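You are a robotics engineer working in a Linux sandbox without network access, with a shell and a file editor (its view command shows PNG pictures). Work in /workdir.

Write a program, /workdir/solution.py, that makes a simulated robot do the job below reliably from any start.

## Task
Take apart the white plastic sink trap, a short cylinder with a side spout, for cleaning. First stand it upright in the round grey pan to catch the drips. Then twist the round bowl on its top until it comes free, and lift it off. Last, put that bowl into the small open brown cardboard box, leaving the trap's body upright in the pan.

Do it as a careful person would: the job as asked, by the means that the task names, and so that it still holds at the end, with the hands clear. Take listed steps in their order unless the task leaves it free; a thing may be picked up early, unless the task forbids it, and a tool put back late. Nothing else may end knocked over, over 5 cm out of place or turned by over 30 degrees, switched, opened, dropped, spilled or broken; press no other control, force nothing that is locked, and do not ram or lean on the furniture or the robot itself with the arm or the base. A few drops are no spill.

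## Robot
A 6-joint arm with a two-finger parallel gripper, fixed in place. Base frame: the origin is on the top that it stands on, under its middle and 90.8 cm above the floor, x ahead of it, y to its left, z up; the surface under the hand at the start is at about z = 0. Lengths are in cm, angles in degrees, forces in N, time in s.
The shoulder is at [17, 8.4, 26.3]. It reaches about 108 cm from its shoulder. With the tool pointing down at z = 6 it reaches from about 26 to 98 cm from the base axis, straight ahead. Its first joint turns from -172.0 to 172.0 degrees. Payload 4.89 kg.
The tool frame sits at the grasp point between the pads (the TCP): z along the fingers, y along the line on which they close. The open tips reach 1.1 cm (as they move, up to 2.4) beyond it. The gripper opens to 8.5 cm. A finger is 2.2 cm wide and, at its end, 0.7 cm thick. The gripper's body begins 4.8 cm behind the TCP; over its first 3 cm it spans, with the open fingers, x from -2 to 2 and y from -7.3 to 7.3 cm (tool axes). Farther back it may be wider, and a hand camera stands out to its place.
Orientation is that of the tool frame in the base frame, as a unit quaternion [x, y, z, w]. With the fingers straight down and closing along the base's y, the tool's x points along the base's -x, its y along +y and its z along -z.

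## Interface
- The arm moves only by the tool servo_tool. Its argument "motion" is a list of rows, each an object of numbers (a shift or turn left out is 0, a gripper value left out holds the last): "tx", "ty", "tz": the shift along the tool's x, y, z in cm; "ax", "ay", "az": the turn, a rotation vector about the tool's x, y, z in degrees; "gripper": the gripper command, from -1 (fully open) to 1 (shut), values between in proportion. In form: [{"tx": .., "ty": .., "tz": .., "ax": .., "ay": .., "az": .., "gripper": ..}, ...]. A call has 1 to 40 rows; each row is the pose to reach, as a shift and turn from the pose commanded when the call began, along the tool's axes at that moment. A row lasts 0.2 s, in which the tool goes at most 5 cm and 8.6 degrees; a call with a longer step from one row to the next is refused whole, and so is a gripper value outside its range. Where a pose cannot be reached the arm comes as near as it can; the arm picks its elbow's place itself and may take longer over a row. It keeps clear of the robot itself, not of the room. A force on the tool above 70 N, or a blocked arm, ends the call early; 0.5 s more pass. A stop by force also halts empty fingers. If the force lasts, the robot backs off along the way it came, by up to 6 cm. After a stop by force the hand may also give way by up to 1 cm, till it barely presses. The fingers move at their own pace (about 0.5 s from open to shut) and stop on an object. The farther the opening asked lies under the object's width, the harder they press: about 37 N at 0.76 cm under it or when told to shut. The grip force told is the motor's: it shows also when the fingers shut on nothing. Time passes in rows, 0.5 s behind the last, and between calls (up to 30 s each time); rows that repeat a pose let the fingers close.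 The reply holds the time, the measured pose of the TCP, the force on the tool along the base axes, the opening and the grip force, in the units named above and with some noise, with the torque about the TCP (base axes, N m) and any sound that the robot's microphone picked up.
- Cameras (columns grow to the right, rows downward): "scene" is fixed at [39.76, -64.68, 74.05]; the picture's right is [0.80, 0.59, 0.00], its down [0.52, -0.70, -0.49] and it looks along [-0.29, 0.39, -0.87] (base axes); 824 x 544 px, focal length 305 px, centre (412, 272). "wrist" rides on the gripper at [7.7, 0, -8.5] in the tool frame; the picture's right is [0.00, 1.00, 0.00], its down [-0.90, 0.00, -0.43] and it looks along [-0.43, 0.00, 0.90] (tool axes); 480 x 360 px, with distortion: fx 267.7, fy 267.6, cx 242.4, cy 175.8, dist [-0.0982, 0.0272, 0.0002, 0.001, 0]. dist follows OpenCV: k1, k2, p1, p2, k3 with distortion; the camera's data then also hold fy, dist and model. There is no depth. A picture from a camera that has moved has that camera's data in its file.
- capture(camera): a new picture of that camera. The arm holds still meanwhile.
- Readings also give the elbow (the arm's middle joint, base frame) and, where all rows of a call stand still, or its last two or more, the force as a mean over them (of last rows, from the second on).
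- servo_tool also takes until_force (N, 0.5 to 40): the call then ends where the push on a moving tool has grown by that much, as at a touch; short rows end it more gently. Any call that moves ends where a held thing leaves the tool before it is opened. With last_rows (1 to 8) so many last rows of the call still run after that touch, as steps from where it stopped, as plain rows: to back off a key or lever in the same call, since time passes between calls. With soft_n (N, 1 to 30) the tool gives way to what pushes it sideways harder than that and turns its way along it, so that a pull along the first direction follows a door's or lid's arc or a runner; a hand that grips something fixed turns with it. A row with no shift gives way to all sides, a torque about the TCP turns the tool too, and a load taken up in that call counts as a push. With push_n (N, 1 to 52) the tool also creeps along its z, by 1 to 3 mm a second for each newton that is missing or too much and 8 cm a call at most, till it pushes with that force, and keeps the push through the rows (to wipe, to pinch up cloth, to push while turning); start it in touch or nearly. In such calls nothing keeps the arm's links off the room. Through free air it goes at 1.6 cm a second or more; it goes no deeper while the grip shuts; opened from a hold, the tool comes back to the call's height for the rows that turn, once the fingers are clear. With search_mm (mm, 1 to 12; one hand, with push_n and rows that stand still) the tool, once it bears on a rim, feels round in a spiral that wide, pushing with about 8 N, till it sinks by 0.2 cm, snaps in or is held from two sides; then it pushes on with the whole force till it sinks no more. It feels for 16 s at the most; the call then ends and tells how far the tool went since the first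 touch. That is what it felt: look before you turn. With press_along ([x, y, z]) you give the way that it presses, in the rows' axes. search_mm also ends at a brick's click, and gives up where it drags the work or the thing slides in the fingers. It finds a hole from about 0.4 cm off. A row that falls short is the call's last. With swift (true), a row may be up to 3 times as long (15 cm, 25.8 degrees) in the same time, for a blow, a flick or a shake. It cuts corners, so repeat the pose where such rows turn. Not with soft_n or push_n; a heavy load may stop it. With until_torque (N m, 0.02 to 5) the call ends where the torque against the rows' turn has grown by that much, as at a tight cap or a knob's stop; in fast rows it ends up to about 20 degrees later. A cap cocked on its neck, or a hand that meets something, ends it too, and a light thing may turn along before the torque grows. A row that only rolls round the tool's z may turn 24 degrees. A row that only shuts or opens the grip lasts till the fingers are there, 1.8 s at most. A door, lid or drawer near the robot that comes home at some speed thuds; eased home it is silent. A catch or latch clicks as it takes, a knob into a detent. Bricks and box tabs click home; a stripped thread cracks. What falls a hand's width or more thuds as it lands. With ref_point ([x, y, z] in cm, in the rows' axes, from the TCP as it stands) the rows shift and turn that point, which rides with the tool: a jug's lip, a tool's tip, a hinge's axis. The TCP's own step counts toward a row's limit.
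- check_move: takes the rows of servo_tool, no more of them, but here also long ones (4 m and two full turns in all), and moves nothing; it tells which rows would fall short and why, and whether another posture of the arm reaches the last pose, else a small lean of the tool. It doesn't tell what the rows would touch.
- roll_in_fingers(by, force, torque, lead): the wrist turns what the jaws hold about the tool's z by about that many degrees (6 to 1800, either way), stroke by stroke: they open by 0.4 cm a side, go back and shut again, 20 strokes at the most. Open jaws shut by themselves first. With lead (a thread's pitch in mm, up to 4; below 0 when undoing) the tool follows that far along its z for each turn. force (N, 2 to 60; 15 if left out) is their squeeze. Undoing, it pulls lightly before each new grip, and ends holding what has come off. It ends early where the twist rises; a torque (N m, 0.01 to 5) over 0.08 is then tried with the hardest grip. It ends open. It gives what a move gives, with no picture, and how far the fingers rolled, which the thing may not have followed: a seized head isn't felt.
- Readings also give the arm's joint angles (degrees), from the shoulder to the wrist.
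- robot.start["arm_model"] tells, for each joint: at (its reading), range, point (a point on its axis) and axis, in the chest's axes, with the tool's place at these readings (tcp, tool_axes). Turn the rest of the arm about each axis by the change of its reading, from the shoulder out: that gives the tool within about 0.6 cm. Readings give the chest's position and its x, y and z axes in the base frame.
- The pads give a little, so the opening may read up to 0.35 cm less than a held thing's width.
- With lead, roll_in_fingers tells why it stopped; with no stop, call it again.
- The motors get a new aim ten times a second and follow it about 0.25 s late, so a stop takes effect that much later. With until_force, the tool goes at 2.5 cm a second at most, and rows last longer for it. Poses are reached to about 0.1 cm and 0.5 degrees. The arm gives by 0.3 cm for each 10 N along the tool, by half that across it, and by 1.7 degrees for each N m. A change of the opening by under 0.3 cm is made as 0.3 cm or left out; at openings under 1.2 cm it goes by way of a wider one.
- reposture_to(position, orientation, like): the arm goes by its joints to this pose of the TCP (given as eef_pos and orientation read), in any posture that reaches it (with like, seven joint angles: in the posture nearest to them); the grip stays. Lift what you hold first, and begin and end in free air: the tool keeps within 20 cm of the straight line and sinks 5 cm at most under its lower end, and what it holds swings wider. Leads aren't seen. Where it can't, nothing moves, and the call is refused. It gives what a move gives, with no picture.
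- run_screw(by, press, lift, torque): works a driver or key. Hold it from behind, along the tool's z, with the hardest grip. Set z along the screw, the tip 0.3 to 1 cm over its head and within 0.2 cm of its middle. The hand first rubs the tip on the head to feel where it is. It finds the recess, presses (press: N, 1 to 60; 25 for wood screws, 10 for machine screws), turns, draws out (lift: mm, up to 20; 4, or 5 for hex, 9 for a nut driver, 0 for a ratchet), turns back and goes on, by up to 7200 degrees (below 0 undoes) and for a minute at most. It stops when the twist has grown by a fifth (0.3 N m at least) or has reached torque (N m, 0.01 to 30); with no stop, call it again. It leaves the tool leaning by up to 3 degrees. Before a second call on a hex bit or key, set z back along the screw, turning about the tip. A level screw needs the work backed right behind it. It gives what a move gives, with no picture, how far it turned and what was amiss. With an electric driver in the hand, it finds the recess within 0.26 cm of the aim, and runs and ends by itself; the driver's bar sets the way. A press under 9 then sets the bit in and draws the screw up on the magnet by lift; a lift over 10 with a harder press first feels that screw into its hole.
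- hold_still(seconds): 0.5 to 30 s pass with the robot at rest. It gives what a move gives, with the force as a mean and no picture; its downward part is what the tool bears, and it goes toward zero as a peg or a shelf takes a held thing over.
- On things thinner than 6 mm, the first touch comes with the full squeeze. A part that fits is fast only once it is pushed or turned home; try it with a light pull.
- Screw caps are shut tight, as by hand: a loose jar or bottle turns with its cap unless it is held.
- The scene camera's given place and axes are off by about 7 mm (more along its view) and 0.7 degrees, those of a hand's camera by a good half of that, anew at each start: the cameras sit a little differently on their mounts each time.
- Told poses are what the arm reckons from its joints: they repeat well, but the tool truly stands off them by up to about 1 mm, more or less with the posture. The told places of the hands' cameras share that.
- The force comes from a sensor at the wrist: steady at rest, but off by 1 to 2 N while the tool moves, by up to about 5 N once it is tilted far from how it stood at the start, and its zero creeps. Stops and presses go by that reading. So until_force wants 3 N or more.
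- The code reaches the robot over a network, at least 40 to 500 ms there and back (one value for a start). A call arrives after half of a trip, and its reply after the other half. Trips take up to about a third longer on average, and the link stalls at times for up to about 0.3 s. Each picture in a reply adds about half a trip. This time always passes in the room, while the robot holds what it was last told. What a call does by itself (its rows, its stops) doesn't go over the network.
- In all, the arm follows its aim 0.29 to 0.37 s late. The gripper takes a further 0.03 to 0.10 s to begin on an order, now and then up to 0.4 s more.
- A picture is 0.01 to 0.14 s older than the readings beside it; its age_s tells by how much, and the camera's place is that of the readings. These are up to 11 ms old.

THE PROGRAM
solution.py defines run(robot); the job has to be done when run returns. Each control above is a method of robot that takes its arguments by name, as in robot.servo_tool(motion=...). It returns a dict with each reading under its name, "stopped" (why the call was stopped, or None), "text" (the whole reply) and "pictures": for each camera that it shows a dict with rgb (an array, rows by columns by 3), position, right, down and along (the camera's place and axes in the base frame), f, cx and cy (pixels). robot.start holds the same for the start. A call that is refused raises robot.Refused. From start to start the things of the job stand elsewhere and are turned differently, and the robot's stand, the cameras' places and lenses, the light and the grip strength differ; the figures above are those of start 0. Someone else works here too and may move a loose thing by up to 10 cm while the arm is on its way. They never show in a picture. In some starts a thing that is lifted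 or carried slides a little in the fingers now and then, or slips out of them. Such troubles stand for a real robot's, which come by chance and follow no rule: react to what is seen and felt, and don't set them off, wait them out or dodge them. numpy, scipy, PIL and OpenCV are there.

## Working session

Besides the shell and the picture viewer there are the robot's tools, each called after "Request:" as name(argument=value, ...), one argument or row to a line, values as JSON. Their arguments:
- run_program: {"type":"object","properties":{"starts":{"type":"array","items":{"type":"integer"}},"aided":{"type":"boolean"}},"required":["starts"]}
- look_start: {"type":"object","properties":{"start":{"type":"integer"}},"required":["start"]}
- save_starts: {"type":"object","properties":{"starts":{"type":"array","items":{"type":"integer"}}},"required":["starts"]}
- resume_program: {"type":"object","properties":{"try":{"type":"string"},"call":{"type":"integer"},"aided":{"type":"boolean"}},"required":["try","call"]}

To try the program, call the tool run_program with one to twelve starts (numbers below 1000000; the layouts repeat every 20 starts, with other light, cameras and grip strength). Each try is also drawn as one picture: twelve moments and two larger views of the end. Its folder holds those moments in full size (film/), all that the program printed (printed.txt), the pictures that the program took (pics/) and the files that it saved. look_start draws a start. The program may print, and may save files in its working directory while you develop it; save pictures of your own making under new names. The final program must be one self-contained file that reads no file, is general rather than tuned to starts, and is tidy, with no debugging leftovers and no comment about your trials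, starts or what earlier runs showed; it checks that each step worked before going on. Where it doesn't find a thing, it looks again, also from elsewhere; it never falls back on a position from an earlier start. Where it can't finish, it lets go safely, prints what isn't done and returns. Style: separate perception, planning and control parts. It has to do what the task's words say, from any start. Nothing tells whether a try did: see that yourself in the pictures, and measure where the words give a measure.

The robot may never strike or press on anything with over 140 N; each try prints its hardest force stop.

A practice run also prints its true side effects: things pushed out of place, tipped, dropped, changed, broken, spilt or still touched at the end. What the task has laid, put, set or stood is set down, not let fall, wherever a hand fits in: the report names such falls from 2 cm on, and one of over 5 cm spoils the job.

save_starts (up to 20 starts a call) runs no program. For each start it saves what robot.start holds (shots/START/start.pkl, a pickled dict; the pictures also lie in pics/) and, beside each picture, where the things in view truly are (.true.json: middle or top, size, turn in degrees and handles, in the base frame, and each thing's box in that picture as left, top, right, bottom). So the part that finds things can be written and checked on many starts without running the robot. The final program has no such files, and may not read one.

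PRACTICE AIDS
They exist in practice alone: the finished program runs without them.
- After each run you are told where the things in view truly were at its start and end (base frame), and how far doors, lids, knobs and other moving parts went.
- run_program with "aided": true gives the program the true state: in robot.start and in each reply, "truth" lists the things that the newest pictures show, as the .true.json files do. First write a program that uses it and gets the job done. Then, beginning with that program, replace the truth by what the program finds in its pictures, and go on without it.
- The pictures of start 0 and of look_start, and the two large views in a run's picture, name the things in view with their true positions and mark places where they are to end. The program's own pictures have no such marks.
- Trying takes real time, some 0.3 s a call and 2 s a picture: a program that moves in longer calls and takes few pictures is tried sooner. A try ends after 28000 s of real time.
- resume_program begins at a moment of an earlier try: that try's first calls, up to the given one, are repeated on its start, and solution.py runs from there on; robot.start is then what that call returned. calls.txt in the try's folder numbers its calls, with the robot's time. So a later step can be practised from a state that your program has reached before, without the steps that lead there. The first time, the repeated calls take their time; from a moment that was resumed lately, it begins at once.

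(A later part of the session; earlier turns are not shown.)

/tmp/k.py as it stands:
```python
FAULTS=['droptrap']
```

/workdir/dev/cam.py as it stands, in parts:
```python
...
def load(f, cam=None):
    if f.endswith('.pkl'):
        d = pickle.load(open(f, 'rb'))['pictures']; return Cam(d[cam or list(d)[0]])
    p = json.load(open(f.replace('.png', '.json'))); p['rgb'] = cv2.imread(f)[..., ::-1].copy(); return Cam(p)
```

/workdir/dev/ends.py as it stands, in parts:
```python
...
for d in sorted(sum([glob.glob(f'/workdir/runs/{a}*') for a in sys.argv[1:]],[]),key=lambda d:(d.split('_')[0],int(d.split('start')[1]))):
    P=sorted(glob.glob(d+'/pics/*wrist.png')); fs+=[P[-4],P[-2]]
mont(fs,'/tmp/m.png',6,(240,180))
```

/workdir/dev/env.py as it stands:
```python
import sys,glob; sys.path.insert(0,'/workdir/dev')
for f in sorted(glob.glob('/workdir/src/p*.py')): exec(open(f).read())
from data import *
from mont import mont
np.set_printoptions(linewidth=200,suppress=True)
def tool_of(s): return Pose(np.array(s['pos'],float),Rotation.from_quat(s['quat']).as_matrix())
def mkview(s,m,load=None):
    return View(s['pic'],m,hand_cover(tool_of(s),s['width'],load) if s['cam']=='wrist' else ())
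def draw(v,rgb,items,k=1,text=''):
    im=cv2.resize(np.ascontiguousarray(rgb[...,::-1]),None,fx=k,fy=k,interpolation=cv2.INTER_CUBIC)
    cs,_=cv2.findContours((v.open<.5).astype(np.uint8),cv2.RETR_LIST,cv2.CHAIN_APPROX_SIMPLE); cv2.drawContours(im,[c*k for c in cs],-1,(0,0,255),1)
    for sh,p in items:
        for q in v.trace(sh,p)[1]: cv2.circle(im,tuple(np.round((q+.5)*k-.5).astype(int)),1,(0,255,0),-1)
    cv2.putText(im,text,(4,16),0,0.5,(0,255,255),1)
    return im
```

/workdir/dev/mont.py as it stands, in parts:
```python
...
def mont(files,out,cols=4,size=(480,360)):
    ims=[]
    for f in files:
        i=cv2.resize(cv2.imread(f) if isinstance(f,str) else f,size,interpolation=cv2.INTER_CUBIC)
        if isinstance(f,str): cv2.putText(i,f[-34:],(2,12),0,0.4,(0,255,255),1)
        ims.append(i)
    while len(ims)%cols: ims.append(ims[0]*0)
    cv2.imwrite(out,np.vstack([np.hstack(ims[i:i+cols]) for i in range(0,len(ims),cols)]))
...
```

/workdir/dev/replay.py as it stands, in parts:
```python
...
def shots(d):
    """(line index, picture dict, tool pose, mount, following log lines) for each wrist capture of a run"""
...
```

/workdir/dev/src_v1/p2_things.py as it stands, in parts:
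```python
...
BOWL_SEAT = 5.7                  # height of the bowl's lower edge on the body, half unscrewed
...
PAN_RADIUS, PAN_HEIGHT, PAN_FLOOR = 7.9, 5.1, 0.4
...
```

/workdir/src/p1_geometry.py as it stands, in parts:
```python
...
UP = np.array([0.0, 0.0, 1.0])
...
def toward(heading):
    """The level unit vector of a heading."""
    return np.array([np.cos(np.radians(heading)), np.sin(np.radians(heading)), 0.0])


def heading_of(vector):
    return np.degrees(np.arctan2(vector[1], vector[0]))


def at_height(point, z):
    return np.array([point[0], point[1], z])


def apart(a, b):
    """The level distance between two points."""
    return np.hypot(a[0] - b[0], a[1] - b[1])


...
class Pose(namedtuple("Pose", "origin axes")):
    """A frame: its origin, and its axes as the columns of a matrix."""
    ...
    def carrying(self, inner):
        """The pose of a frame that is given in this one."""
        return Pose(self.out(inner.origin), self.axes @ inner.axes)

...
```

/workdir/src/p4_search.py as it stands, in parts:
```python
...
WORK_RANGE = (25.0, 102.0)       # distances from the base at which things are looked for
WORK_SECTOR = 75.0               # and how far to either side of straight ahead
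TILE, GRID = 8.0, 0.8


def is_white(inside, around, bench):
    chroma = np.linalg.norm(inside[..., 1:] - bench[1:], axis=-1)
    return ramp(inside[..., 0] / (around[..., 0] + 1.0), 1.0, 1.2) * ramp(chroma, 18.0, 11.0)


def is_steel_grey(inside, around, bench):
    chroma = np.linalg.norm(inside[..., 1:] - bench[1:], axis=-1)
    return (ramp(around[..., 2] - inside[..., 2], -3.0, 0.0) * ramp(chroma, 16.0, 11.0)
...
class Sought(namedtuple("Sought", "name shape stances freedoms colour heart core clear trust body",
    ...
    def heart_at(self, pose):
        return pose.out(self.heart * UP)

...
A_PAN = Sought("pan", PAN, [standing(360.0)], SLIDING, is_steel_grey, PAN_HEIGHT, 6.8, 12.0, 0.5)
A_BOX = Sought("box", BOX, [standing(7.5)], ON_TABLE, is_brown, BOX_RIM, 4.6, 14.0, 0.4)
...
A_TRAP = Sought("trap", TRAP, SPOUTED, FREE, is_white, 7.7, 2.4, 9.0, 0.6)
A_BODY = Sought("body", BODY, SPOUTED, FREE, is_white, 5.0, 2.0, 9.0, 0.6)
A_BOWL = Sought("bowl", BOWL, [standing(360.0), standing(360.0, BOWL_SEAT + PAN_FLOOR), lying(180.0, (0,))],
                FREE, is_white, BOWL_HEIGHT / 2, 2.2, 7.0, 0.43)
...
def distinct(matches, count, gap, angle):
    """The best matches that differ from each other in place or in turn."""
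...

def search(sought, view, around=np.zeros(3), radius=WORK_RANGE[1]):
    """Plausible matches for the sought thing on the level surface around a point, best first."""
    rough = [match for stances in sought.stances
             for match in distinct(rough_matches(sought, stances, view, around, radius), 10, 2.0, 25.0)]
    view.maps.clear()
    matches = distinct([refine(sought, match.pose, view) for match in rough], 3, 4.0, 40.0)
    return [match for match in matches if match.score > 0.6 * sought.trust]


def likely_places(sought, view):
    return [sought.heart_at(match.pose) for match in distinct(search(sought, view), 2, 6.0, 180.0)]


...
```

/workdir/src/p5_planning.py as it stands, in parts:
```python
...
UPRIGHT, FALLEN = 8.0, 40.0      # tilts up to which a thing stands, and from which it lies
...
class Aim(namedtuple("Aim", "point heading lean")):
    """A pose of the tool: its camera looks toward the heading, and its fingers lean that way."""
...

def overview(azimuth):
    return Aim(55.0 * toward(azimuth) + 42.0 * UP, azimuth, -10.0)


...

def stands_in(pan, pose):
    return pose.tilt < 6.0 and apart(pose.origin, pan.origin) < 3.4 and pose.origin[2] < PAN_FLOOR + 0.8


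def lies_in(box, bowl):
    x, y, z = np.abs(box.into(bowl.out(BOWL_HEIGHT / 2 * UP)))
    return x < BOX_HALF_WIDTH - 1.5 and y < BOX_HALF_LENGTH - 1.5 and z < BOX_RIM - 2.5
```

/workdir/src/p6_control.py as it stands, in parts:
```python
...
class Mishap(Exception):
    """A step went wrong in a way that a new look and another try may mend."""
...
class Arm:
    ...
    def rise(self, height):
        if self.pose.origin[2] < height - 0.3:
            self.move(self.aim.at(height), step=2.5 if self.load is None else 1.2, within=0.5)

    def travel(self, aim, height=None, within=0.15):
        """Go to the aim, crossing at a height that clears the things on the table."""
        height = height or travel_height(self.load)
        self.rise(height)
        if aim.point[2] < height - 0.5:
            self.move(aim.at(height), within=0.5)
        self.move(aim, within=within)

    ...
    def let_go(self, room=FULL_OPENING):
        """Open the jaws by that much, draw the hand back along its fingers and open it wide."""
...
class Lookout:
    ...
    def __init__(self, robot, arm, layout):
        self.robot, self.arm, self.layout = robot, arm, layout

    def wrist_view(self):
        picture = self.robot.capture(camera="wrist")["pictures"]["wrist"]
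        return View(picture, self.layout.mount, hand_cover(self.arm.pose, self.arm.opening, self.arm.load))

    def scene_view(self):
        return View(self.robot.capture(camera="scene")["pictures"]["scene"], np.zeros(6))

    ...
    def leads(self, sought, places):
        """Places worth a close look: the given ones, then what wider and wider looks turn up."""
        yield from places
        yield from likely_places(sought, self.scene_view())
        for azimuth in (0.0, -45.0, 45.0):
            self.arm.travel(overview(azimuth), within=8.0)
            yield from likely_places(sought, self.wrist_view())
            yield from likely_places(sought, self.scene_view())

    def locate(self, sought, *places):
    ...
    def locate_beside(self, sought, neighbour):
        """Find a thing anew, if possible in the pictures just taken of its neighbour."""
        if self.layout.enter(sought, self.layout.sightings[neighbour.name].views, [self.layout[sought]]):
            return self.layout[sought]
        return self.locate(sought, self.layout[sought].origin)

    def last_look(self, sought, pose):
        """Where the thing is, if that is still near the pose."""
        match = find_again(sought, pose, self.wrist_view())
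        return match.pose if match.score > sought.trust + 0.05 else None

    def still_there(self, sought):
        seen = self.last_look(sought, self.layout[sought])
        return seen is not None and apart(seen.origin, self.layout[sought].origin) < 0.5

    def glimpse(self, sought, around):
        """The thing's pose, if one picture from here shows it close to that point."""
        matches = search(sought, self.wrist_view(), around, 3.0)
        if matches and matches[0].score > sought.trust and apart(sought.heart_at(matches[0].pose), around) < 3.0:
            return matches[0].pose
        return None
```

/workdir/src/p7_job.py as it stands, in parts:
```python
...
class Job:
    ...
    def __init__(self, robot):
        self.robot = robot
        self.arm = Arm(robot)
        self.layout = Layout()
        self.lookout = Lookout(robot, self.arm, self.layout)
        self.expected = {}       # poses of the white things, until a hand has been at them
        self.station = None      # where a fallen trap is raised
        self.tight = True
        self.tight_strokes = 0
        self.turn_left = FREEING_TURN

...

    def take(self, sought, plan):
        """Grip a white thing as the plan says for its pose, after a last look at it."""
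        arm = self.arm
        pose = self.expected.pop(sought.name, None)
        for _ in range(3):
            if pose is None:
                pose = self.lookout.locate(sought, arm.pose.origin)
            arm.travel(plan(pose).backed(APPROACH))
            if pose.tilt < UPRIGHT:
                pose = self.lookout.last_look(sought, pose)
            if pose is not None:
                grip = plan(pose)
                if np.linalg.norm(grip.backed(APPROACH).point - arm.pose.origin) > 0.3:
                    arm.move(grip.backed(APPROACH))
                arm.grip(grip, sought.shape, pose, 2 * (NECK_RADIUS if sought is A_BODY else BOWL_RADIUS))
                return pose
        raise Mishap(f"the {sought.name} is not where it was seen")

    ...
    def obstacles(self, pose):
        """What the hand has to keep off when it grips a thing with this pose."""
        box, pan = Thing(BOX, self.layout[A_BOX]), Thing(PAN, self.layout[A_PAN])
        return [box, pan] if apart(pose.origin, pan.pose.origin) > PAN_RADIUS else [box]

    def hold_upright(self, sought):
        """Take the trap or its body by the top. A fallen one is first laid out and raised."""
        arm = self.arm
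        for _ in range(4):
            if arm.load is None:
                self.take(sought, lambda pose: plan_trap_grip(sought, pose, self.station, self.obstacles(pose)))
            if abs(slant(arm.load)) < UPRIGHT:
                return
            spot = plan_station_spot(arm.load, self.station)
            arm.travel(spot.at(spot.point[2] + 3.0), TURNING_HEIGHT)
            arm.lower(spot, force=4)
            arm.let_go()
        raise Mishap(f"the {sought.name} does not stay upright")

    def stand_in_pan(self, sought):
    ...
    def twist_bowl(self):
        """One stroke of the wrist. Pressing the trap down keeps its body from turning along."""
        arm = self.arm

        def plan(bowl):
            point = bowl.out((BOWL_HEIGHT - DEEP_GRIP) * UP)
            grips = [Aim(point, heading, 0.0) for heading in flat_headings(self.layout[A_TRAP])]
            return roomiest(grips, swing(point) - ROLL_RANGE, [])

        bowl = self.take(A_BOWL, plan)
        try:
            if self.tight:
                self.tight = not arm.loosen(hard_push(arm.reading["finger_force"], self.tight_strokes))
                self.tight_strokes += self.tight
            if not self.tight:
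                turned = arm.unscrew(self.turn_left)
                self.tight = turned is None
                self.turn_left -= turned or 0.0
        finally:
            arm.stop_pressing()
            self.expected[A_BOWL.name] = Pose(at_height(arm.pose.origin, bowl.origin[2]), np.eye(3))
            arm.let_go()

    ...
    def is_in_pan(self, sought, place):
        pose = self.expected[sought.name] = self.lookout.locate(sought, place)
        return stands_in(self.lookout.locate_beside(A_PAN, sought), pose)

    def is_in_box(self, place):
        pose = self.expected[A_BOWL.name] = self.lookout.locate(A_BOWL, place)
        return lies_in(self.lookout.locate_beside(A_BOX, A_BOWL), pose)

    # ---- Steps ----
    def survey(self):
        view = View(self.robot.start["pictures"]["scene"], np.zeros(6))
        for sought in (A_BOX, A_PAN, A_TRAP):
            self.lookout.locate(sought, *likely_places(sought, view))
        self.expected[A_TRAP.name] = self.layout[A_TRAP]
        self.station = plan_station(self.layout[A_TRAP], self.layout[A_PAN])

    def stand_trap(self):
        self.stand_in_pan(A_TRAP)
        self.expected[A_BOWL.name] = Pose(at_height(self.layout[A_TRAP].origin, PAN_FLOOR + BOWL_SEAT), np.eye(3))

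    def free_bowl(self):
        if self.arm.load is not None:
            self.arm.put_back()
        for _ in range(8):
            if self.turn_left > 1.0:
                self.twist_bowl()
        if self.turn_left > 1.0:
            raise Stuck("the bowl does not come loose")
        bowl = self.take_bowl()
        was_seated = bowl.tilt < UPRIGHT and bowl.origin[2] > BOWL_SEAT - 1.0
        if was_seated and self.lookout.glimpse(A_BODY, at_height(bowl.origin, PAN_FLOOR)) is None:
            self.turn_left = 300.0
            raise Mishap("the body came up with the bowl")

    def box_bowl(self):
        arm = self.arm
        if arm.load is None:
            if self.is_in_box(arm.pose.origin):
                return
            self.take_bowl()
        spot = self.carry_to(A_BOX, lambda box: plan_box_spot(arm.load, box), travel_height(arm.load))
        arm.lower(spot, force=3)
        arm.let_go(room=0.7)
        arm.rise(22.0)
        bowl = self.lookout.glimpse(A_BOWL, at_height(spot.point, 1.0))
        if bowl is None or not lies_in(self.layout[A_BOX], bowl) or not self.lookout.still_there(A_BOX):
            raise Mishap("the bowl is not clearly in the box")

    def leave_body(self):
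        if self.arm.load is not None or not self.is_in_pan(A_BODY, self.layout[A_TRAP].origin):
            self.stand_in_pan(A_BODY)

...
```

```bash
cd /workdir && python - <<'EOF'
p='src/p4_search.py'; s=open(p).read()
s=s.replace('''def search(sought, view, around=np.zeros(3), radius=WORK_RANGE[1]):''','''def search(sought, view, around, radius):''')
s=s.replace('''def likely_places(sought, view):
    return [sought.heart_at(match.pose) for match in distinct(search(sought, view), 2, 6.0, 180.0)]
''','''def likely_places(sought, view, region):
    return [sought.heart_at(match.pose) for match in distinct(search(sought, view, *region), 2, 6.0, 180.0)]
''')
s=s.replace('''TILE, GRID = 8.0, 0.8
''','''TILE, GRID = 8.0, 0.8

Region = namedtuple("Region", "middle radius")
EVERYWHERE = Region(np.zeros(3), WORK_RANGE[1])


def region_around(places, margin):
    middle = at_height(np.mean(places, axis=0), 0.0)
    return Region(middle, max(apart(place, middle) for place in places) + margin)
''')
open(p,'w').write(s)

p='src/p5_planning.py'; s=open(p).read()
s=s.replace('''def overview(azimuth):
    return Aim(55.0 * toward(azimuth) + 42.0 * UP, azimuth, -10.0)
''','''def overviews(region):
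    """High places from which the hand's camera takes in the region."""
    azimuths = heading_of(region.middle) + 0.44 * region.radius * np.array([0.0, -1.0, 1.0])
    return [Aim(55.0 * toward(azimuth) + 42.0 * UP, azimuth, -10.0) for azimuth in azimuths]
''')
s=s.replace('''def stands_in(pan, pose):''','''def seated_bowl(place):
    """The bowl's pose on a trap that stands in the pan at this place."""
    return Pose(at_height(place, PAN_FLOOR + BOWL_SEAT), np.eye(3))


def stands_in(pan, pose):''')
open(p,'w').write(s)

p='src/p6_control.py'; s=open(p).read()
s=s.replace('''        self.robot, self.arm, self.layout = robot, arm, layout
''','''        self.robot, self.arm, self.layout = robot, arm, layout
        self.region = EVERYWHERE
''')
s=s.replace('''        yield from likely_places(sought, self.scene_view())
        for azimuth in (0.0, -45.0, 45.0):
            self.arm.travel(overview(azimuth), within=8.0)
            yield from likely_places(sought, self.wrist_view())
            yield from likely_places(sought, self.scene_view())
''','''        yield from likely_places(sought, self.scene_view(), self.region)
        for aim in overviews(self.region):
            self.arm.travel(aim, within=8.0)
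            yield from likely_places(sought, self.wrist_view(), self.region)
            yield from likely_places(sought, self.scene_view(), self.region)
''')
a=s.index('    def glimpse'); 
s=s[:a]+'''    def sees_body(self, place):
        """Whether one picture from here shows the trap's body standing at that place in the pan."""
        matches = search(A_BODY, self.wrist_view(), at_height(place, PAN_FLOOR), 3.0)
        return any(score > A_BODY.trust and pose.tilt < UPRIGHT and apart(pose.origin, place) < 3.0
                   for score, pose in matches)
'''
open(p,'w').write(s)

p='src/p7_job.py'; s=open(p).read()
s=s.replace('''        self.tight = True
        self.tight_strokes''','''        self.body = None         # where the body stands, once the bowl is lifted off it
        self.tight = True
        self.tight_strokes''')
s=s.replace('''    def take(self, sought, plan):''','''    def find(self, sought):
        """Look for a white thing, first of all under the hand."""
        place = self.arm.pose.origin
        if sought is not A_BOWL:
            return self.lookout.locate(sought, place)
        if self.body is not None:
            return self.lookout.locate(A_BOWL._replace(body=self.body), place)
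        if not self.is_in_pan(A_TRAP, place):
            self.stand_in_pan(A_TRAP)
        return seated_bowl(self.layout[A_TRAP].origin)

    def take(self, sought, plan):''')
s=s.replace("pose = self.lookout.locate(sought, arm.pose.origin)","pose = self.find(sought)")
s=s.replace('''self.obstacles(pose)))
        self.arm.rise(''','''self.obstacles(pose)))
        if self.body is None:
            self.body = bowl.origin
        self.arm.rise(''')
s=s.replace("self.expected[A_BOWL.name] = Pose(at_height(arm.pose.origin, bowl.origin[2]), np.eye(3))","self.expected[A_BOWL.name] = seated_bowl(arm.pose.origin)")
s=s.replace("        bowl = self.take(A_BOWL, plan)\n        try:","        self.take(A_BOWL, plan)\n        try:")
s=s.replace('''    def is_in_box(self, place):
        pose = self.expected[A_BOWL.name] = self.lookout.locate(A_BOWL, place)
        return lies_in(self.lookout.locate_beside(A_BOX, A_BOWL), pose)
''','''    def is_in_box(self):
        pose = self.expected[A_BOWL.name] = self.find(A_BOWL)
        return lies_in(self.layout[A_BOX], pose)
''')
s=s.replace('''        for sought in (A_BOX, A_PAN, A_TRAP):
            self.lookout.locate(sought, *likely_places(sought, view))
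''','''        poses = [self.lookout.locate(sought, *likely_places(sought, view, EVERYWHERE))
                 for sought in (A_BOX, A_PAN, A_TRAP)]
        self.lookout.region = region_around([pose.origin for pose in poses], 20.0)
''')
s=s.replace("Pose(at_height(self.layout[A_TRAP].origin, PAN_FLOOR + BOWL_SEAT), np.eye(3))","seated_bowl(self.layout[A_TRAP].origin)")
s=s.replace('''        if was_seated and self.lookout.glimpse(A_BODY, at_height(bowl.origin, PAN_FLOOR)) is None:
            self.turn_left = 300.0
''','''        if was_seated and not self.lookout.sees_body(bowl.origin):
            self.body, self.turn_left = None, 300.0
''')
s=s.replace("if self.is_in_box(arm.pose.origin):","if self.is_in_box():")
s=s.replace('''        arm.let_go(room=0.7)
        arm.rise(22.0)
        bowl = self.lookout.glimpse(A_BOWL, at_height(spot.point, 1.0))
        if bowl is None or not lies_in(self.layout[A_BOX], bowl) or not self.lookout.still_there(A_BOX):
            raise Mishap("the bowl is not clearly in the box")
''','''        left = arm.pose.carrying(arm.load.pose)
        arm.let_go(room=0.7)
        arm.rise(22.0)
        if self.lookout.last_look(A_BOWL, left) is None and not self.is_in_box():
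            raise Mishap("the bowl is not in the box")
''')
s=s.replace("self.is_in_pan(A_BODY, self.layout[A_TRAP].origin)","self.is_in_pan(A_BODY, self.body)")
open(p,'w').write(s)
EOF
sed -i 's/fs+=\[P\[-4\],P\[-2\]\]/fs+=[P[-4],P[-2]]/' dev/ends.py
echo "FAULTS=['dropbowl']" > /tmp/k.py; dev/build.sh dev/trace.py dev/fault.py /tmp/k.py
```

```text
1347 solution.py
```

Request:
run_program(
  starts=[0,2,5,7,9,16],
  aided=true,
)

```text
start 0: the program ran to its end; ended at 258 s after 117 calls; force stops 0; side effects: none; picture: runs/018_start0/film.png
truly, at the start (base frame, cm): bottle trap middle [57.9, -57.9, 3.5], turned -45.0 degrees; drip pan middle [69.3, -41.0, 2.5], turned -45.0 degrees; trap bowl middle [56.6, -56.6, 7.8], turned -45.0 degrees; small open carton middle [53.3, -22.6, 6.6], turned -84.0 degrees; hinge plate middle [49.6, -22.6, 0.9], turned -85.0 degrees; snag list middle [33.2, -29.0, 0.0], its own corners [[46.1, -28.9, 0.0], [28.9, -16.8, 0.1], [20.3, -29.1, 0.0], [37.5, -41.2, 0.0]], 100% lying open
truly, at the end (base frame, cm): bottle trap middle [69.9, -39.7, 3.9], turned -22.0 degrees; drip pan middle [69.3, -41.0, 2.5], turned -44.0 degrees; trap bowl middle [52.2, -21.0, 3.6], turned -145.0 degrees; small open carton middle [53.2, -21.4, 6.6], turned -76.0 degrees; brass nut middle [43.1, -48.8, 0.7], turned -45.0 degrees; line laser middle [84.9, -63.6, 5.0], turned 155.0 degrees; snag list middle [33.2, -29.0, 0.0], its own corners [[46.1, -28.9, 0.0], [28.9, -16.8, 0.1], [20.3, -29.1, 0.0], [37.5, -41.2, 0.0]], 100% lying open
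truly, parts that move: hinge adjusting screw turns from 0 (shut) to 360 (open) degrees: -0 at the start, -0 to -0 on the way, -0 at the end; line laser switch turns from 0 (shut) to 50 (open) degrees: -0 at the start, -0 to -0 on the way, -0 at the end
INJECTED drop at [ 60.3 -30.7  19.2]
Mishap: the load slipped out of the fingers.
Done: the bowl is in the box, and the body stands upright in the pan.

start 2: the program ran to its end; ended at 247 s after 103 calls; force stops 0; side effects: none; picture: runs/018_start2/film.png
truly, at the start (base frame, cm): bottle trap middle [58.0, -57.9, 3.5], turned -45.0 degrees; drip pan middle [69.3, -41.0, 2.5], turned -45.0 degrees; trap bowl middle [56.6, -56.5, 7.8], turned -45.0 degrees; small open carton middle [44.3, -14.2, 6.6], turned 78.0 degrees; snag list middle [33.2, -29.0, 0.0], its own corners [[46.1, -28.8, 0.0], [28.9, -16.8, 0.1], [20.3, -29.1, 0.0], [37.5, -41.1, 0.0]], 100% lying open; brass nut middle [43.2, -48.8, 0.7], turned -45.0 degrees
truly, at the end (base frame, cm): bottle trap middle [70.5, -39.5, 3.9], turned -14.0 degrees; drip pan middle [69.5, -40.9, 2.5], turned -44.0 degrees; trap bowl middle [45.0, -14.7, 3.6], turned -127.0 degrees; small open carton middle [44.3, -14.2, 6.6], turned 78.0 degrees; line laser switch middle [83.9, -65.7, 10.8], turned to -0.0 degrees (shut 0.0, open 50.0); line laser middle [84.9, -63.6, 5.0], turned 155.0 degrees; brass nut middle [43.2, -48.8, 0.7], turned -45.0 degrees; snag list middle [33.2, -29.0, 0.0], its own corners [[46.1, -28.8, 0.0], [28.9, -16.8, 0.1], [20.3, -29.1, 0.0], [37.5, -41.1, 0.0]], 100% lying open
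truly, parts that move: hinge adjusting screw turns from 0 (shut) to 360 (open) degrees: -0 at the start, -0 to -0 on the way, -0 at the end; line laser switch turns from 0 (shut) to 50 (open) degrees: -0 at the start, -0 to -0 on the way, -0 at the end
INJECTED drop at [ 60.6 -30.8  19.2]
Mishap: the load slipped out of the fingers.
Done: the bowl is in the box, and the body stands upright in the pan.

start 5: the program ran to its end; ended at 565 s after 249 calls; force stops 0; side effects: none; picture: runs/018_start5/film.png
truly, at the start (base frame, cm): bottle trap middle [58.0, -57.9, 3.5], turned -45.0 degrees; drip pan middle [69.3, -41.0, 2.5], turned -45.0 degrees; trap bowl middle [56.6, -56.5, 7.8], turned -45.0 degrees; small open carton middle [57.1, -0.8, 6.6], turned 146.0 degrees; snag list middle [33.2, -29.0, 0.0], its own corners [[46.1, -28.8, 0.0], [28.9, -16.8, 0.1], [20.3, -29.1, 0.0], [37.5, -41.1, 0.0]], 100% lying open; brass nut middle [43.2, -48.8, 0.7], turned -45.0 degrees
truly, at the end (base frame, cm): bottle trap middle [70.0, -39.3, 3.9], turned -21.0 degrees; drip pan middle [69.3, -41.0, 2.5], turned -45.0 degrees; trap bowl middle [66.8, -10.3, 2.3], turned -7.0 degrees; small open carton middle [57.1, -0.8, 6.6], turned 146.0 degrees; snag list middle [33.2, -29.0, 0.0], its own corners [[46.1, -28.8, 0.0], [28.9, -16.8, 0.1], [20.3, -29.1, 0.0], [37.5, -41.1, 0.0]], 100% lying open; brass nut middle [43.2, -48.8, 0.7], turned -45.0 degrees; hinged side panel middle [26.9, 1.4, 1.9], turned 132.0 degrees
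truly, parts that move: line laser switch turns from 0 (shut) to 50 (open) degrees: -0 at the start, -0 to -0 on the way, -0 at the end; hinge adjusting screw turns from 0 (shut) to 360 (open) degrees: -0 at the start, -0 to -0 on the way, 0 at the end
INJECTED drop at [58.9 -4.3 19.2]
Mishap: the load slipped out of the fingers.
Mishap: the fingers met something on their way in.
Mishap: the fingers met something on their way in.
Mishap: the fingers met something on their way in.
Mishap: the fingers met something on their way in.
Mishap: the fingers met something on their way in.
Stopped: too many mishaps. Not done: put the bowl in the box; make sure that the body is upright in the pan.

start 7: the program ran to its end; ended at 190 s after 89 calls; force stops 0; side effects: none; picture: runs/018_start7/film.png
truly, at the start (base frame, cm): bottle trap middle [82.0, 0.0, 3.5], turned 0.0 degrees; drip pan middle [78.0, 20.0, 2.5], turned 0.0 degrees; trap bowl middle [80.0, 0.0, 7.8], turned 0.0 degrees; small open carton middle [70.8, 45.5, 6.6], turned 80.0 degrees
truly, at the end (base frame, cm): bottle trap middle [77.9, 21.0, 3.9], turned 11.0 degrees; drip pan middle [78.0, 20.0, 2.5], turned 0.0 degrees; trap bowl middle [71.7, 44.9, 3.6], turned -179.0 degrees; small open carton middle [70.8, 45.5, 6.6], turned 80.0 degrees; line laser switch middle [105.8, 12.8, 10.8], turned to -0.0 degrees (shut 0.0, open 50.0); brass nut middle [65.0, -4.0, 0.7], turned 0.0 degrees; line laser middle [105.0, 15.0, 5.0], turned -160.0 degrees; snag list middle [44.0, 3.0, 0.0], its own corners [[53.0, 12.2, 0.0], [32.4, 8.6, 0.1], [35.0, -6.2, 0.0], [55.6, -2.6, 0.0]], 100% lying open
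truly, parts that move: line laser switch turns from 0 (shut) to 50 (open) degrees: -0 at the start, -0 to -0 on the way, -0 at the end; top narrow island unit drawer slides from 0 (shut) to 475 (open) mm: 0 at the start, 0 to 0 on the way, 0 at the end
INJECTED drop at [71.7 44.9 14.8]
Mishap: the load slipped out of the fingers.
Done: the bowl is in the box, and the body stands upright in the pan.

start 9: the program ran to its end; ended at 262 s after 109 calls; force stops 0; side effects: none; picture: runs/018_start9/film.png
truly, at the start (base frame, cm): bottle trap middle [58.0, -57.9, 3.5], turned -45.0 degrees; drip pan middle [69.3, -41.0, 2.5], turned -45.0 degrees; trap bowl middle [56.6, -56.5, 7.8], turned -45.0 degrees; small open carton middle [54.9, 3.9, 6.6], turned 174.0 degrees
truly, at the end (base frame, cm): bottle trap middle [70.0, -40.0, 3.9], turned -27.0 degrees; drip pan middle [69.3, -41.0, 2.5], turned -45.0 degrees; small open carton middle [54.9, 3.9, 6.6], turned 174.0 degrees; brass nut middle [43.2, -48.8, 0.7], turned -45.0 degrees; line laser middle [84.9, -63.6, 5.0], turned 155.0 degrees; snag list middle [33.2, -29.0, 0.0], its own corners [[46.1, -28.8, 0.0], [28.9, -16.8, 0.1], [20.3, -29.1, 0.0], [37.5, -41.1, 0.0]], 100% lying open
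truly, parts that move: hinge adjusting screw turns from 0 (shut) to 360 (open) degrees: -0 at the start, -0 to -0 on the way, -0 at the end; top wide island unit drawer slides from 0 (shut) to 475 (open) mm: 0 at the start, 0 to 0 on the way, 0 at the end; line laser switch turns from 0 (shut) to 50 (open) degrees: -0 at the start, -0 to -0 on the way, -0 at the end
INJECTED drop at [58.8 -6.3 19.3]
Mishap: the load slipped out of the fingers.
Done: the bowl is in the box, and the body stands upright in the pan.

start 16: the program ran to its end; ended at 396 s after 215 calls; force stops 0; side effects: drip pan was pushed out of place; picture: runs/018_start16/film.png
truly, at the start (base frame, cm): bottle trap middle [58.0, -57.9, 3.5], turned -45.0 degrees; drip pan middle [69.3, -41.0, 2.5], turned -45.0 degrees; trap bowl middle [56.6, -56.5, 7.8], turned -45.0 degrees; small open carton middle [47.1, -10.2, 6.6], turned 54.0 degrees; hinge plate middle [49.9, -12.7, 0.9], turned 52.0 degrees; hinge plate middle [44.3, -9.6, 0.9], turned 54.0 degrees
truly, at the end (base frame, cm): bottle trap middle [67.7, -40.3, 3.9], turned -84.0 degrees; drip pan middle [67.3, -40.1, 2.5], turned 149.0 degrees; trap bowl middle [67.5, -38.4, 8.5], turned 95.0 degrees; small open carton middle [47.1, -10.2, 6.6], turned 54.0 degrees; line laser switch middle [83.9, -65.7, 10.8], turned to -0.0 degrees (shut 0.0, open 50.0); brass nut middle [43.2, -48.8, 0.7], turned -45.0 degrees; line laser middle [84.9, -63.6, 5.0], turned 155.0 degrees; hinge plate middle [49.9, -12.7, 0.9], turned 52.0 degrees; snag list middle [33.2, -29.0, 0.0], its own corners [[46.1, -28.8, 0.0], [28.9, -16.8, 0.1], [20.3, -29.1, 0.0], [37.5, -41.1, 0.0]], 100% lying open; hinge plate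 middle [44.3, -9.6, 0.9], turned 54.0 degrees
truly, parts that move: hinge adjusting screw turns from 0 (shut) to 360 (open) degrees: -0 at the start, -0 to -0 on the way, -0 at the end; line laser switch turns from 0 (shut) to 50 (open) degrees: -0 at the start, -0 to -0 on the way, -0 at the end
INJECTED drop at [ 68.4 -39.1  18.2]
Mishap: the load slipped out of the fingers.
Mishap: the body came up with the bowl.
Stopped: the bowl does not come loose. Not done: twist the bowl free and lift it off; put the bowl in the box; make sure that the body is upright in the pan.
```

```bash
cd /workdir && OMP_NUM_THREADS=1 python dev/summ.py 018 | cut -c1-420; for s in 5 16; do echo == $s; grep -A34 "RAISED Mishap('the load" runs/018_start$s/log.txt | grep -v "^   pic" | cut -c1-200 | head -26; done
cat > /tmp/a.py <<'EOF'
exec(open('/workdir/dev/replay.py').read())
fs=[]
for n in (5,16):
    d=f'runs/018_start{n}'; S=shots(d); L=open(d+'/log.txt').read()
    t=int(re.search(r'(\d+) \w+ RAISED',L)[1])
    after=[s['file'] for s in S if int(s['next'][0].split()[0])>t]
    fs+=after[:6] if n==16 else after[-4:-1]
mont(fs,'/tmp/m.png',3,(440,330))
EOF
python /tmp/a.py
```

```text
018_start0 g36.7 box57 pan82 tra91 tra89 pan71 bow87 box47 box48 bod86 pan77 ; last 89 78 89 89 78 62 19 43 56 ; tw |P50 47 21 23 12 10 |P14 6 7 9 8 |P14 8 10 14 ; z 7.76 4.89
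      172 box_bowl Mishap('the load slipped out of the fingers') A(60.34,-30.66,19.19 h-82 l-0)
018_start2 g21.1 box40 pan86 tra93 tra90 pan81 bow71 bod89 pan81 ; last 92 87 90 87 87 95 58 75 ; tw |P31 33 33 42 23 9 8 |P14 6 7 5 |P14 5 8 8 ; z 7.93 4.86
      185 box_bowl Mishap('the load slipped out of the fingers') A(60.61,-30.79,19.16 h79 l0)
018_start5 g35.8 boxX box66 pan84 tra93 tra90 pan78 bow47 bowX bowX bowX bowX bow37 bowX bowX bow40 bowX bowX bowX bowX bowX bow45 bowX bowX bowX bow45 ; last 91 84 92 90 91 ; tw |P50 46 29 10 -3 |P14 6 6 3 4 |P14 7 9 8 ; z 7.80
      216 box_bowl Mishap('the load slipped out of the fingers') A(58.92,-4.27,19.25 h109 l0)
      241 box_bowl Mishap('the fingers met something on their way in') A(36.35,-1.27,2.89 h42 l-0)
      327 box_bowl Mishap('the fingers met something on their way in') A(36.71,-1.56,2.84 h42 l-0)
      382 box_bowl Mishap('the fingers met something on their way in') A(36.64,-2.72,2.89 h-49 l0)
      491 box_bowl Mishap('the fingers met something on their way in') A(41.51,-29.11,1.16 h-124 l-0)
      562 box_bowl Mishap('the fingers met something on their way in') A(41.60,-29.12,1.18 h-124 l-0)
018_start7 g42.7 box56 pan80 tra94 tra88 pan72 bow59 bod88 pan77 ; last 92 73 90 89 85 50 ; tw |P50 46 28 9 12 |P14 6 6 7 5 |P14 7 9 7 ; z 7.85
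      167 box_bowl Mishap('the load slipped out of the fingers') A(71.71,44.92,14.80 h80 l0)
018_start9 g37.3 box63 pan82 tra93 tra88 pan74 bowX bow50 bod86 pan78 ; last 91 84 88 88 91 87 52 63 ; tw |P50 48 30 10 5 |P14 7 6 7 8 |P14 6 5 8 ; z 7.84 4.87
      187 box_bowl Mishap('the load slipped out of the fingers') A(58.76,-6.27,19.31 h-181 l0)
018_start16 g20.5 box66 pan88 tra94 tra91 pan82 bow82 tra88 pan82 ; last 93 88 91 88 76 79 90 89 85 86 87 90 89 88 ; tw |P30 31 34 44 25 8 8 |P14 7 7 8 |P14 6 8 8 |P14 25 |P30 43 54 52 49 60 55 50 47 59 55 50 43 60 49 43 50 49 39 53 52 39 56 52 50 54 55 48 46 |P35 58 52 66 63 54 52 64w 59w 49w 63w 58w 54w 61w 52w |P40 40 65 64w 50w |P45 78 65w |P50 |P50 |P50 ; z 7.73 9.75
      154 free_bowl Mishap('the load slipped out of the fingers') A(68.42,-39.10,18.16 h50 l-0)
      179 free_bowl Mishap('the body came up with the bowl') A(68.52,-39.13,19.26 h50 l-0)
      393 free_bowl Stuck('the bowl does not come loose') A(67.60,-38.51,16.12 h-211 l-0)
== 5
216 box_bowl RAISED Mishap('the load slipped out of the fingers') A(58.92,-4.27,19.25 h109 l0) F[0.1, -0.7, 0.3] Tz0.01 w8.48 g0.0 None
219 search [bowl [58.9, -4.3, 0.0] 14.00] -> [M0.56@(35.29,-2.82,3.41 y36 t90) M0.32@(65.79,-10.72,3.41 y40 t90) M0.26@(68.19,-9.84,0.00 y-6 t0)]  
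224 search [bowl [37.1, -1.5, 0.0] 14.00] -> [M0.44@(34.04,-2.53,3.41 y41 t90) M0.39@(36.88,-3.35,3.41 y138 t90) M0.38@(30.96,-8.70,3.41 y138 t90)]  
228 search [bowl [37.1, -1.5, 0.0] 14.00] -> [M0.46@(24.88,8.82,3.41 y57 t90) M0.40@(34.54,-2.34,3.41 y42 t90) M0.39@(31.66,-20.51,3.41 y148 t90)]  
228 enter  -> True  bowl (34.66,-2.81,1.85 y123 t90) [0.59 0.44 0.39] mount [-0.28  0.31  0.2   0.15  0.36 -0.72]
241 grip RAISED Mishap('the fingers met something on their way in') A(36.35,-1.27,2.89 h42 l-0) F[1.0, -0.6, 1.9] Tz-0.03 w8.48 g0.6 stopped in row 6: the force on the tool changed by as much as was a
241 box_bowl RAISED Mishap('the fingers met something on their way in') A(36.35,-1.27,2.89 h42 l-0) F[1.0, -0.6, 1.9] Tz-0.03 w8.48 g0.6 stopped in row 6: the force on the tool changed by as much as w
247 search [bowl [36.3, -1.3, 0.0] 14.00] -> [M0.47@(37.29,-4.82,3.41 y140 t90) M0.38@(33.49,-4.01,3.41 y43 t90) M0.34@(27.33,-9.74,3.41 y43 t90)]  
251 search [bowl [35.7, -3.2, 0.0] 14.00] -> [M0.43@(33.84,-2.68,3.41 y41 t90) M0.40@(36.81,-3.40,3.41 y139 t90) M0.39@(27.31,-8.85,3.41 y44 t90)]  
255 search [bowl [35.7, -3.2, 0.0] 14.00] -> [M0.43@(34.68,-2.31,3.41 y42 t90) M0.42@(24.69,8.55,3.41 y56 t90) M0.41@(32.22,-8.33,3.41 y138 t90)]  
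255 enter  -> False  bowl (34.66,-2.81,1.85 y123 t90) [0.09 0.37 0.39] mount [-0.28  0.31  0.2   0.15  0.36 -0.72]
255 search [bowl [61.1, -32.6, 0.0] 52.65] -> [M0.89@(67.04,-12.16,3.41 y66 t90) M0.83@(68.66,-8.98,0.00 y3 t0) M0.50@(69.36,-12.03,3.41 y117 t90)]  
260 search [bowl [68.1, -10.2, 0.0] 14.00] -> [M0.28@(59.98,-12.90,3.41 y119 t90) M0.28@(59.20,-12.05,0.00 y-1 t0) M0.27@(57.10,-2.09,3.41 y41 t90)]  
264 search [bowl [58.8, -11.0, 0.0] 14.00] -> [M0.46@(47.94,-1.27,3.41 y61 t90) M0.34@(57.52,0.56,3.41 y134 t90) M0.29@(54.97,-0.81,3.41 y61 t90)]  
268 search [bowl [49.2, 0.6, 0.0] 14.00] -> [M0.37@(28.59,3.78,3.41 y47 t90) M0.37@(38.23,-4.29,3.41 y139 t90) M0.32@(57.31,-1.13,3.41 y139 t90)]  
268 enter  -> False  bowl (34.66,-2.81,1.85 y123 t90) [0.00 0.00 0.01] mount [-0.28  0.31  0.2   0.15  0.36 -0.72]
273 search [bowl [61.1, -32.6, 0.0] 52.65] -> [M0.67@(37.32,-4.59,3.41 y128 t90) M0.62@(34.40,-3.97,3.41 y60 t90) M0.55@(72.36,-40.65,0.00 y-1 t0)]  
277 search [bowl [35.8, -2.9, 0.0] 14.00] -> [M0.49@(31.57,-10.12,3.41 y139 t90) M0.47@(27.09,-9.88,3.41 y43 t90) M0.47@(37.09,-5.01,3.41 y140 t90)]  
282 search [bowl [30.0, -8.5, 0.0] 14.00] -> [M0.45@(26.62,-9.32,3.41 y44 t90) M0.40@(33.16,-3.15,3.41 y42 t90) M0.39@(36.39,-3.63,3.41 y140 t90)]  
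286 search [bowl [30.0, -8.5, 0.0] 14.00] -> [M0.52@(31.53,-20.88,3.41 y151 t90) M0.52@(29.19,-24.33,3.41 y150 t90) M0.50@(37.85,-27.98,3.41 y60 t90)]  
286 enter  -> False  bowl (34.66,-2.81,1.85 y123 t90) [0.13 0.14 0.44] mount [-0.28  0.31  0.2   0.15  0.36 -0.72]
== 16
154 free_bowl RAISED Mishap('the load slipped out of the fingers') A(68.42,-39.10,18.16 h50 l-0) F[0.2, -0.2, 0.0] Tz-0.01 w8.53 g0.0 None
156 search [bowl [68.4, -39.1, 0.0] 14.00] -> [M0.82@(68.45,-39.19,6.10 y0 t0)]  
160 search [bowl [68.4, -39.2, 0.0] 14.00] -> [M0.74@(68.47,-39.30,6.10 y-1 t0) M0.38@(76.37,-42.46,3.41 y170 t90)]  
163 search [bowl [68.4, -39.2, 0.0] 14.00] -> [M0.92@(68.36,-39.34,6.10 y-5 t0)]  
163 enter  -> True  bowl (68.40,-39.26,6.25 y-3 t0) [0.83 0.74 0.88] mount [-0.13  0.22  0.44  0.46  0.15  0.16]
170 find_again [bowl (68.40,-39.26,6.25 y-3 t0)] -> M0.79@(68.52,-39.12,6.25 y-3 t0)  
176 grip [A(68.52,-39.12,9.65 h50 l0) (68.52,-39.12,6.25 y-3 t0) 6.82] -> None A(68.57,-39.15,9.70 h50 l-0) F[0.1, 0.1, 1.3] Tz0.01 w6.95 g20.0 
179 search [body [68.5, -39.1, 0.4] 3.00] -> []  
179 free_bowl RAISED Mishap('the body came up with the bowl') A(68.52,-39.13,19.26 h50 l-0) F[0.2, -0.2, -1.7] Tz0.0 w6.95 g19.8 None
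185 lower [A(68.57,-39.15,9.70 h50 l-0) 4] -> None A(68.60,-39.17,9.75 h50 l0) F[0.2, -0.6, -0.3] Tz0.01 w6.95 g20.1 
188 put_back [] -> None A(68.59,-39.17,18.73 h50 l-0) F[0.9, -0.5, -0.1] Tz-0.02 w8.53 g0.0 
189 search [trap [68.6, -39.2, 0.0] 14.00] -> [M0.80@(68.54,-39.22,0.00 y-9 t0) M0.59@(68.52,-39.27,0.00 y63 t0) M0.54@(68.53,-39.18,0.00 y-64 t0)]  
193 search [trap [68.5, -39.2, 0.0] 14.00] -> [M0.86@(68.52,-39.48,0.00 y-7 t0) M0.60@(68.51,-39.43,0.00 y-51 t0) M0.53@(68.54,-39.45,0.00 y-110 t0)]  
198 search [trap [68.5, -39.5, 0.0] 14.00] -> [M0.68@(68.41,-39.50,0.00 y-8 t0) M0.50@(68.31,-39.47,0.00 y-117 t0) M0.50@(68.14,-39.67,0.00 y49 t0)]  
198 enter  -> True  trap (68.40,-39.36,0.68 y-8 t0) [0.86 0.90 0.89] mount [-0.12  0.15  0.44  0.33  0.13  0.17]
198 enter  -> True  pan (69.43,-40.99,0.00 y0 t0) [0.86 0.84 0.77] mount [-0.11  0.16  0.44  0.34  0.09  0.17]
203 find_again [bowl (68.40,-39.37,6.10 y0 t0)] -> M0.90@(68.33,-39.27,6.10 y0 t0)  
209 grip [A(68.33,-39.27,7.95 h-211 l0) (68.33,-39.27,6.10 y0 t0) 6.82] -> None A(68.27,-39.29,7.97 h-211 l-0) F[0.4, 0.2, 1.3] Tz0.01 w6.91 g19.4 
210 twist [0.00 3 14.00] -> -0.02 A(68.34,-39.33,7.97 h-211 l-0) F[-2.2, 1.9, 12.2] Tz0.02 w6.91 g19.6 
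212 twist [75.00 6 14.00] -> 0.25 A(68.46,-39.49,7.76 h-136 l0) F[0.6, -1.6, 12.3] Tz-0.25 w6.91 g19.4 
213 stop_pressing [] -> None A(68.33,-39.34,7.75 h-135 l0) F[0.5, -1.4, 0.7] Tz-0.02 w6.91 g19.9 
219 find_again [bowl (68.33,-39.34,6.10 y0 t0)] -> M0.89@(68.27,-39.29,6.10 y0 t0)  
225 grip [A(68.27,-39.29,7.95 h-211 l0) (68.27,-39.29,6.10 y0 t0) 6.82] -> None A(68.23,-39.25,8.00 h-211 l-0) F[-0.4, 0.8, 3.9] Tz0.0 w6.91 g19.5 
227 twist [0.00 8 30.00] -> 0.01 A(68.37,-39.36,7.64 h-211 l-0) F[-3.4, 4.9, 29.3] Tz-0.01 w6.95 g20.0 
228 twist [12.00 3 30.00] -> 0.43 A(68.52,-39.51,7.64 h-200 l-0) F[3.1, -1.9, 29.6] Tz-0.43 w6.95 g19.6 
```

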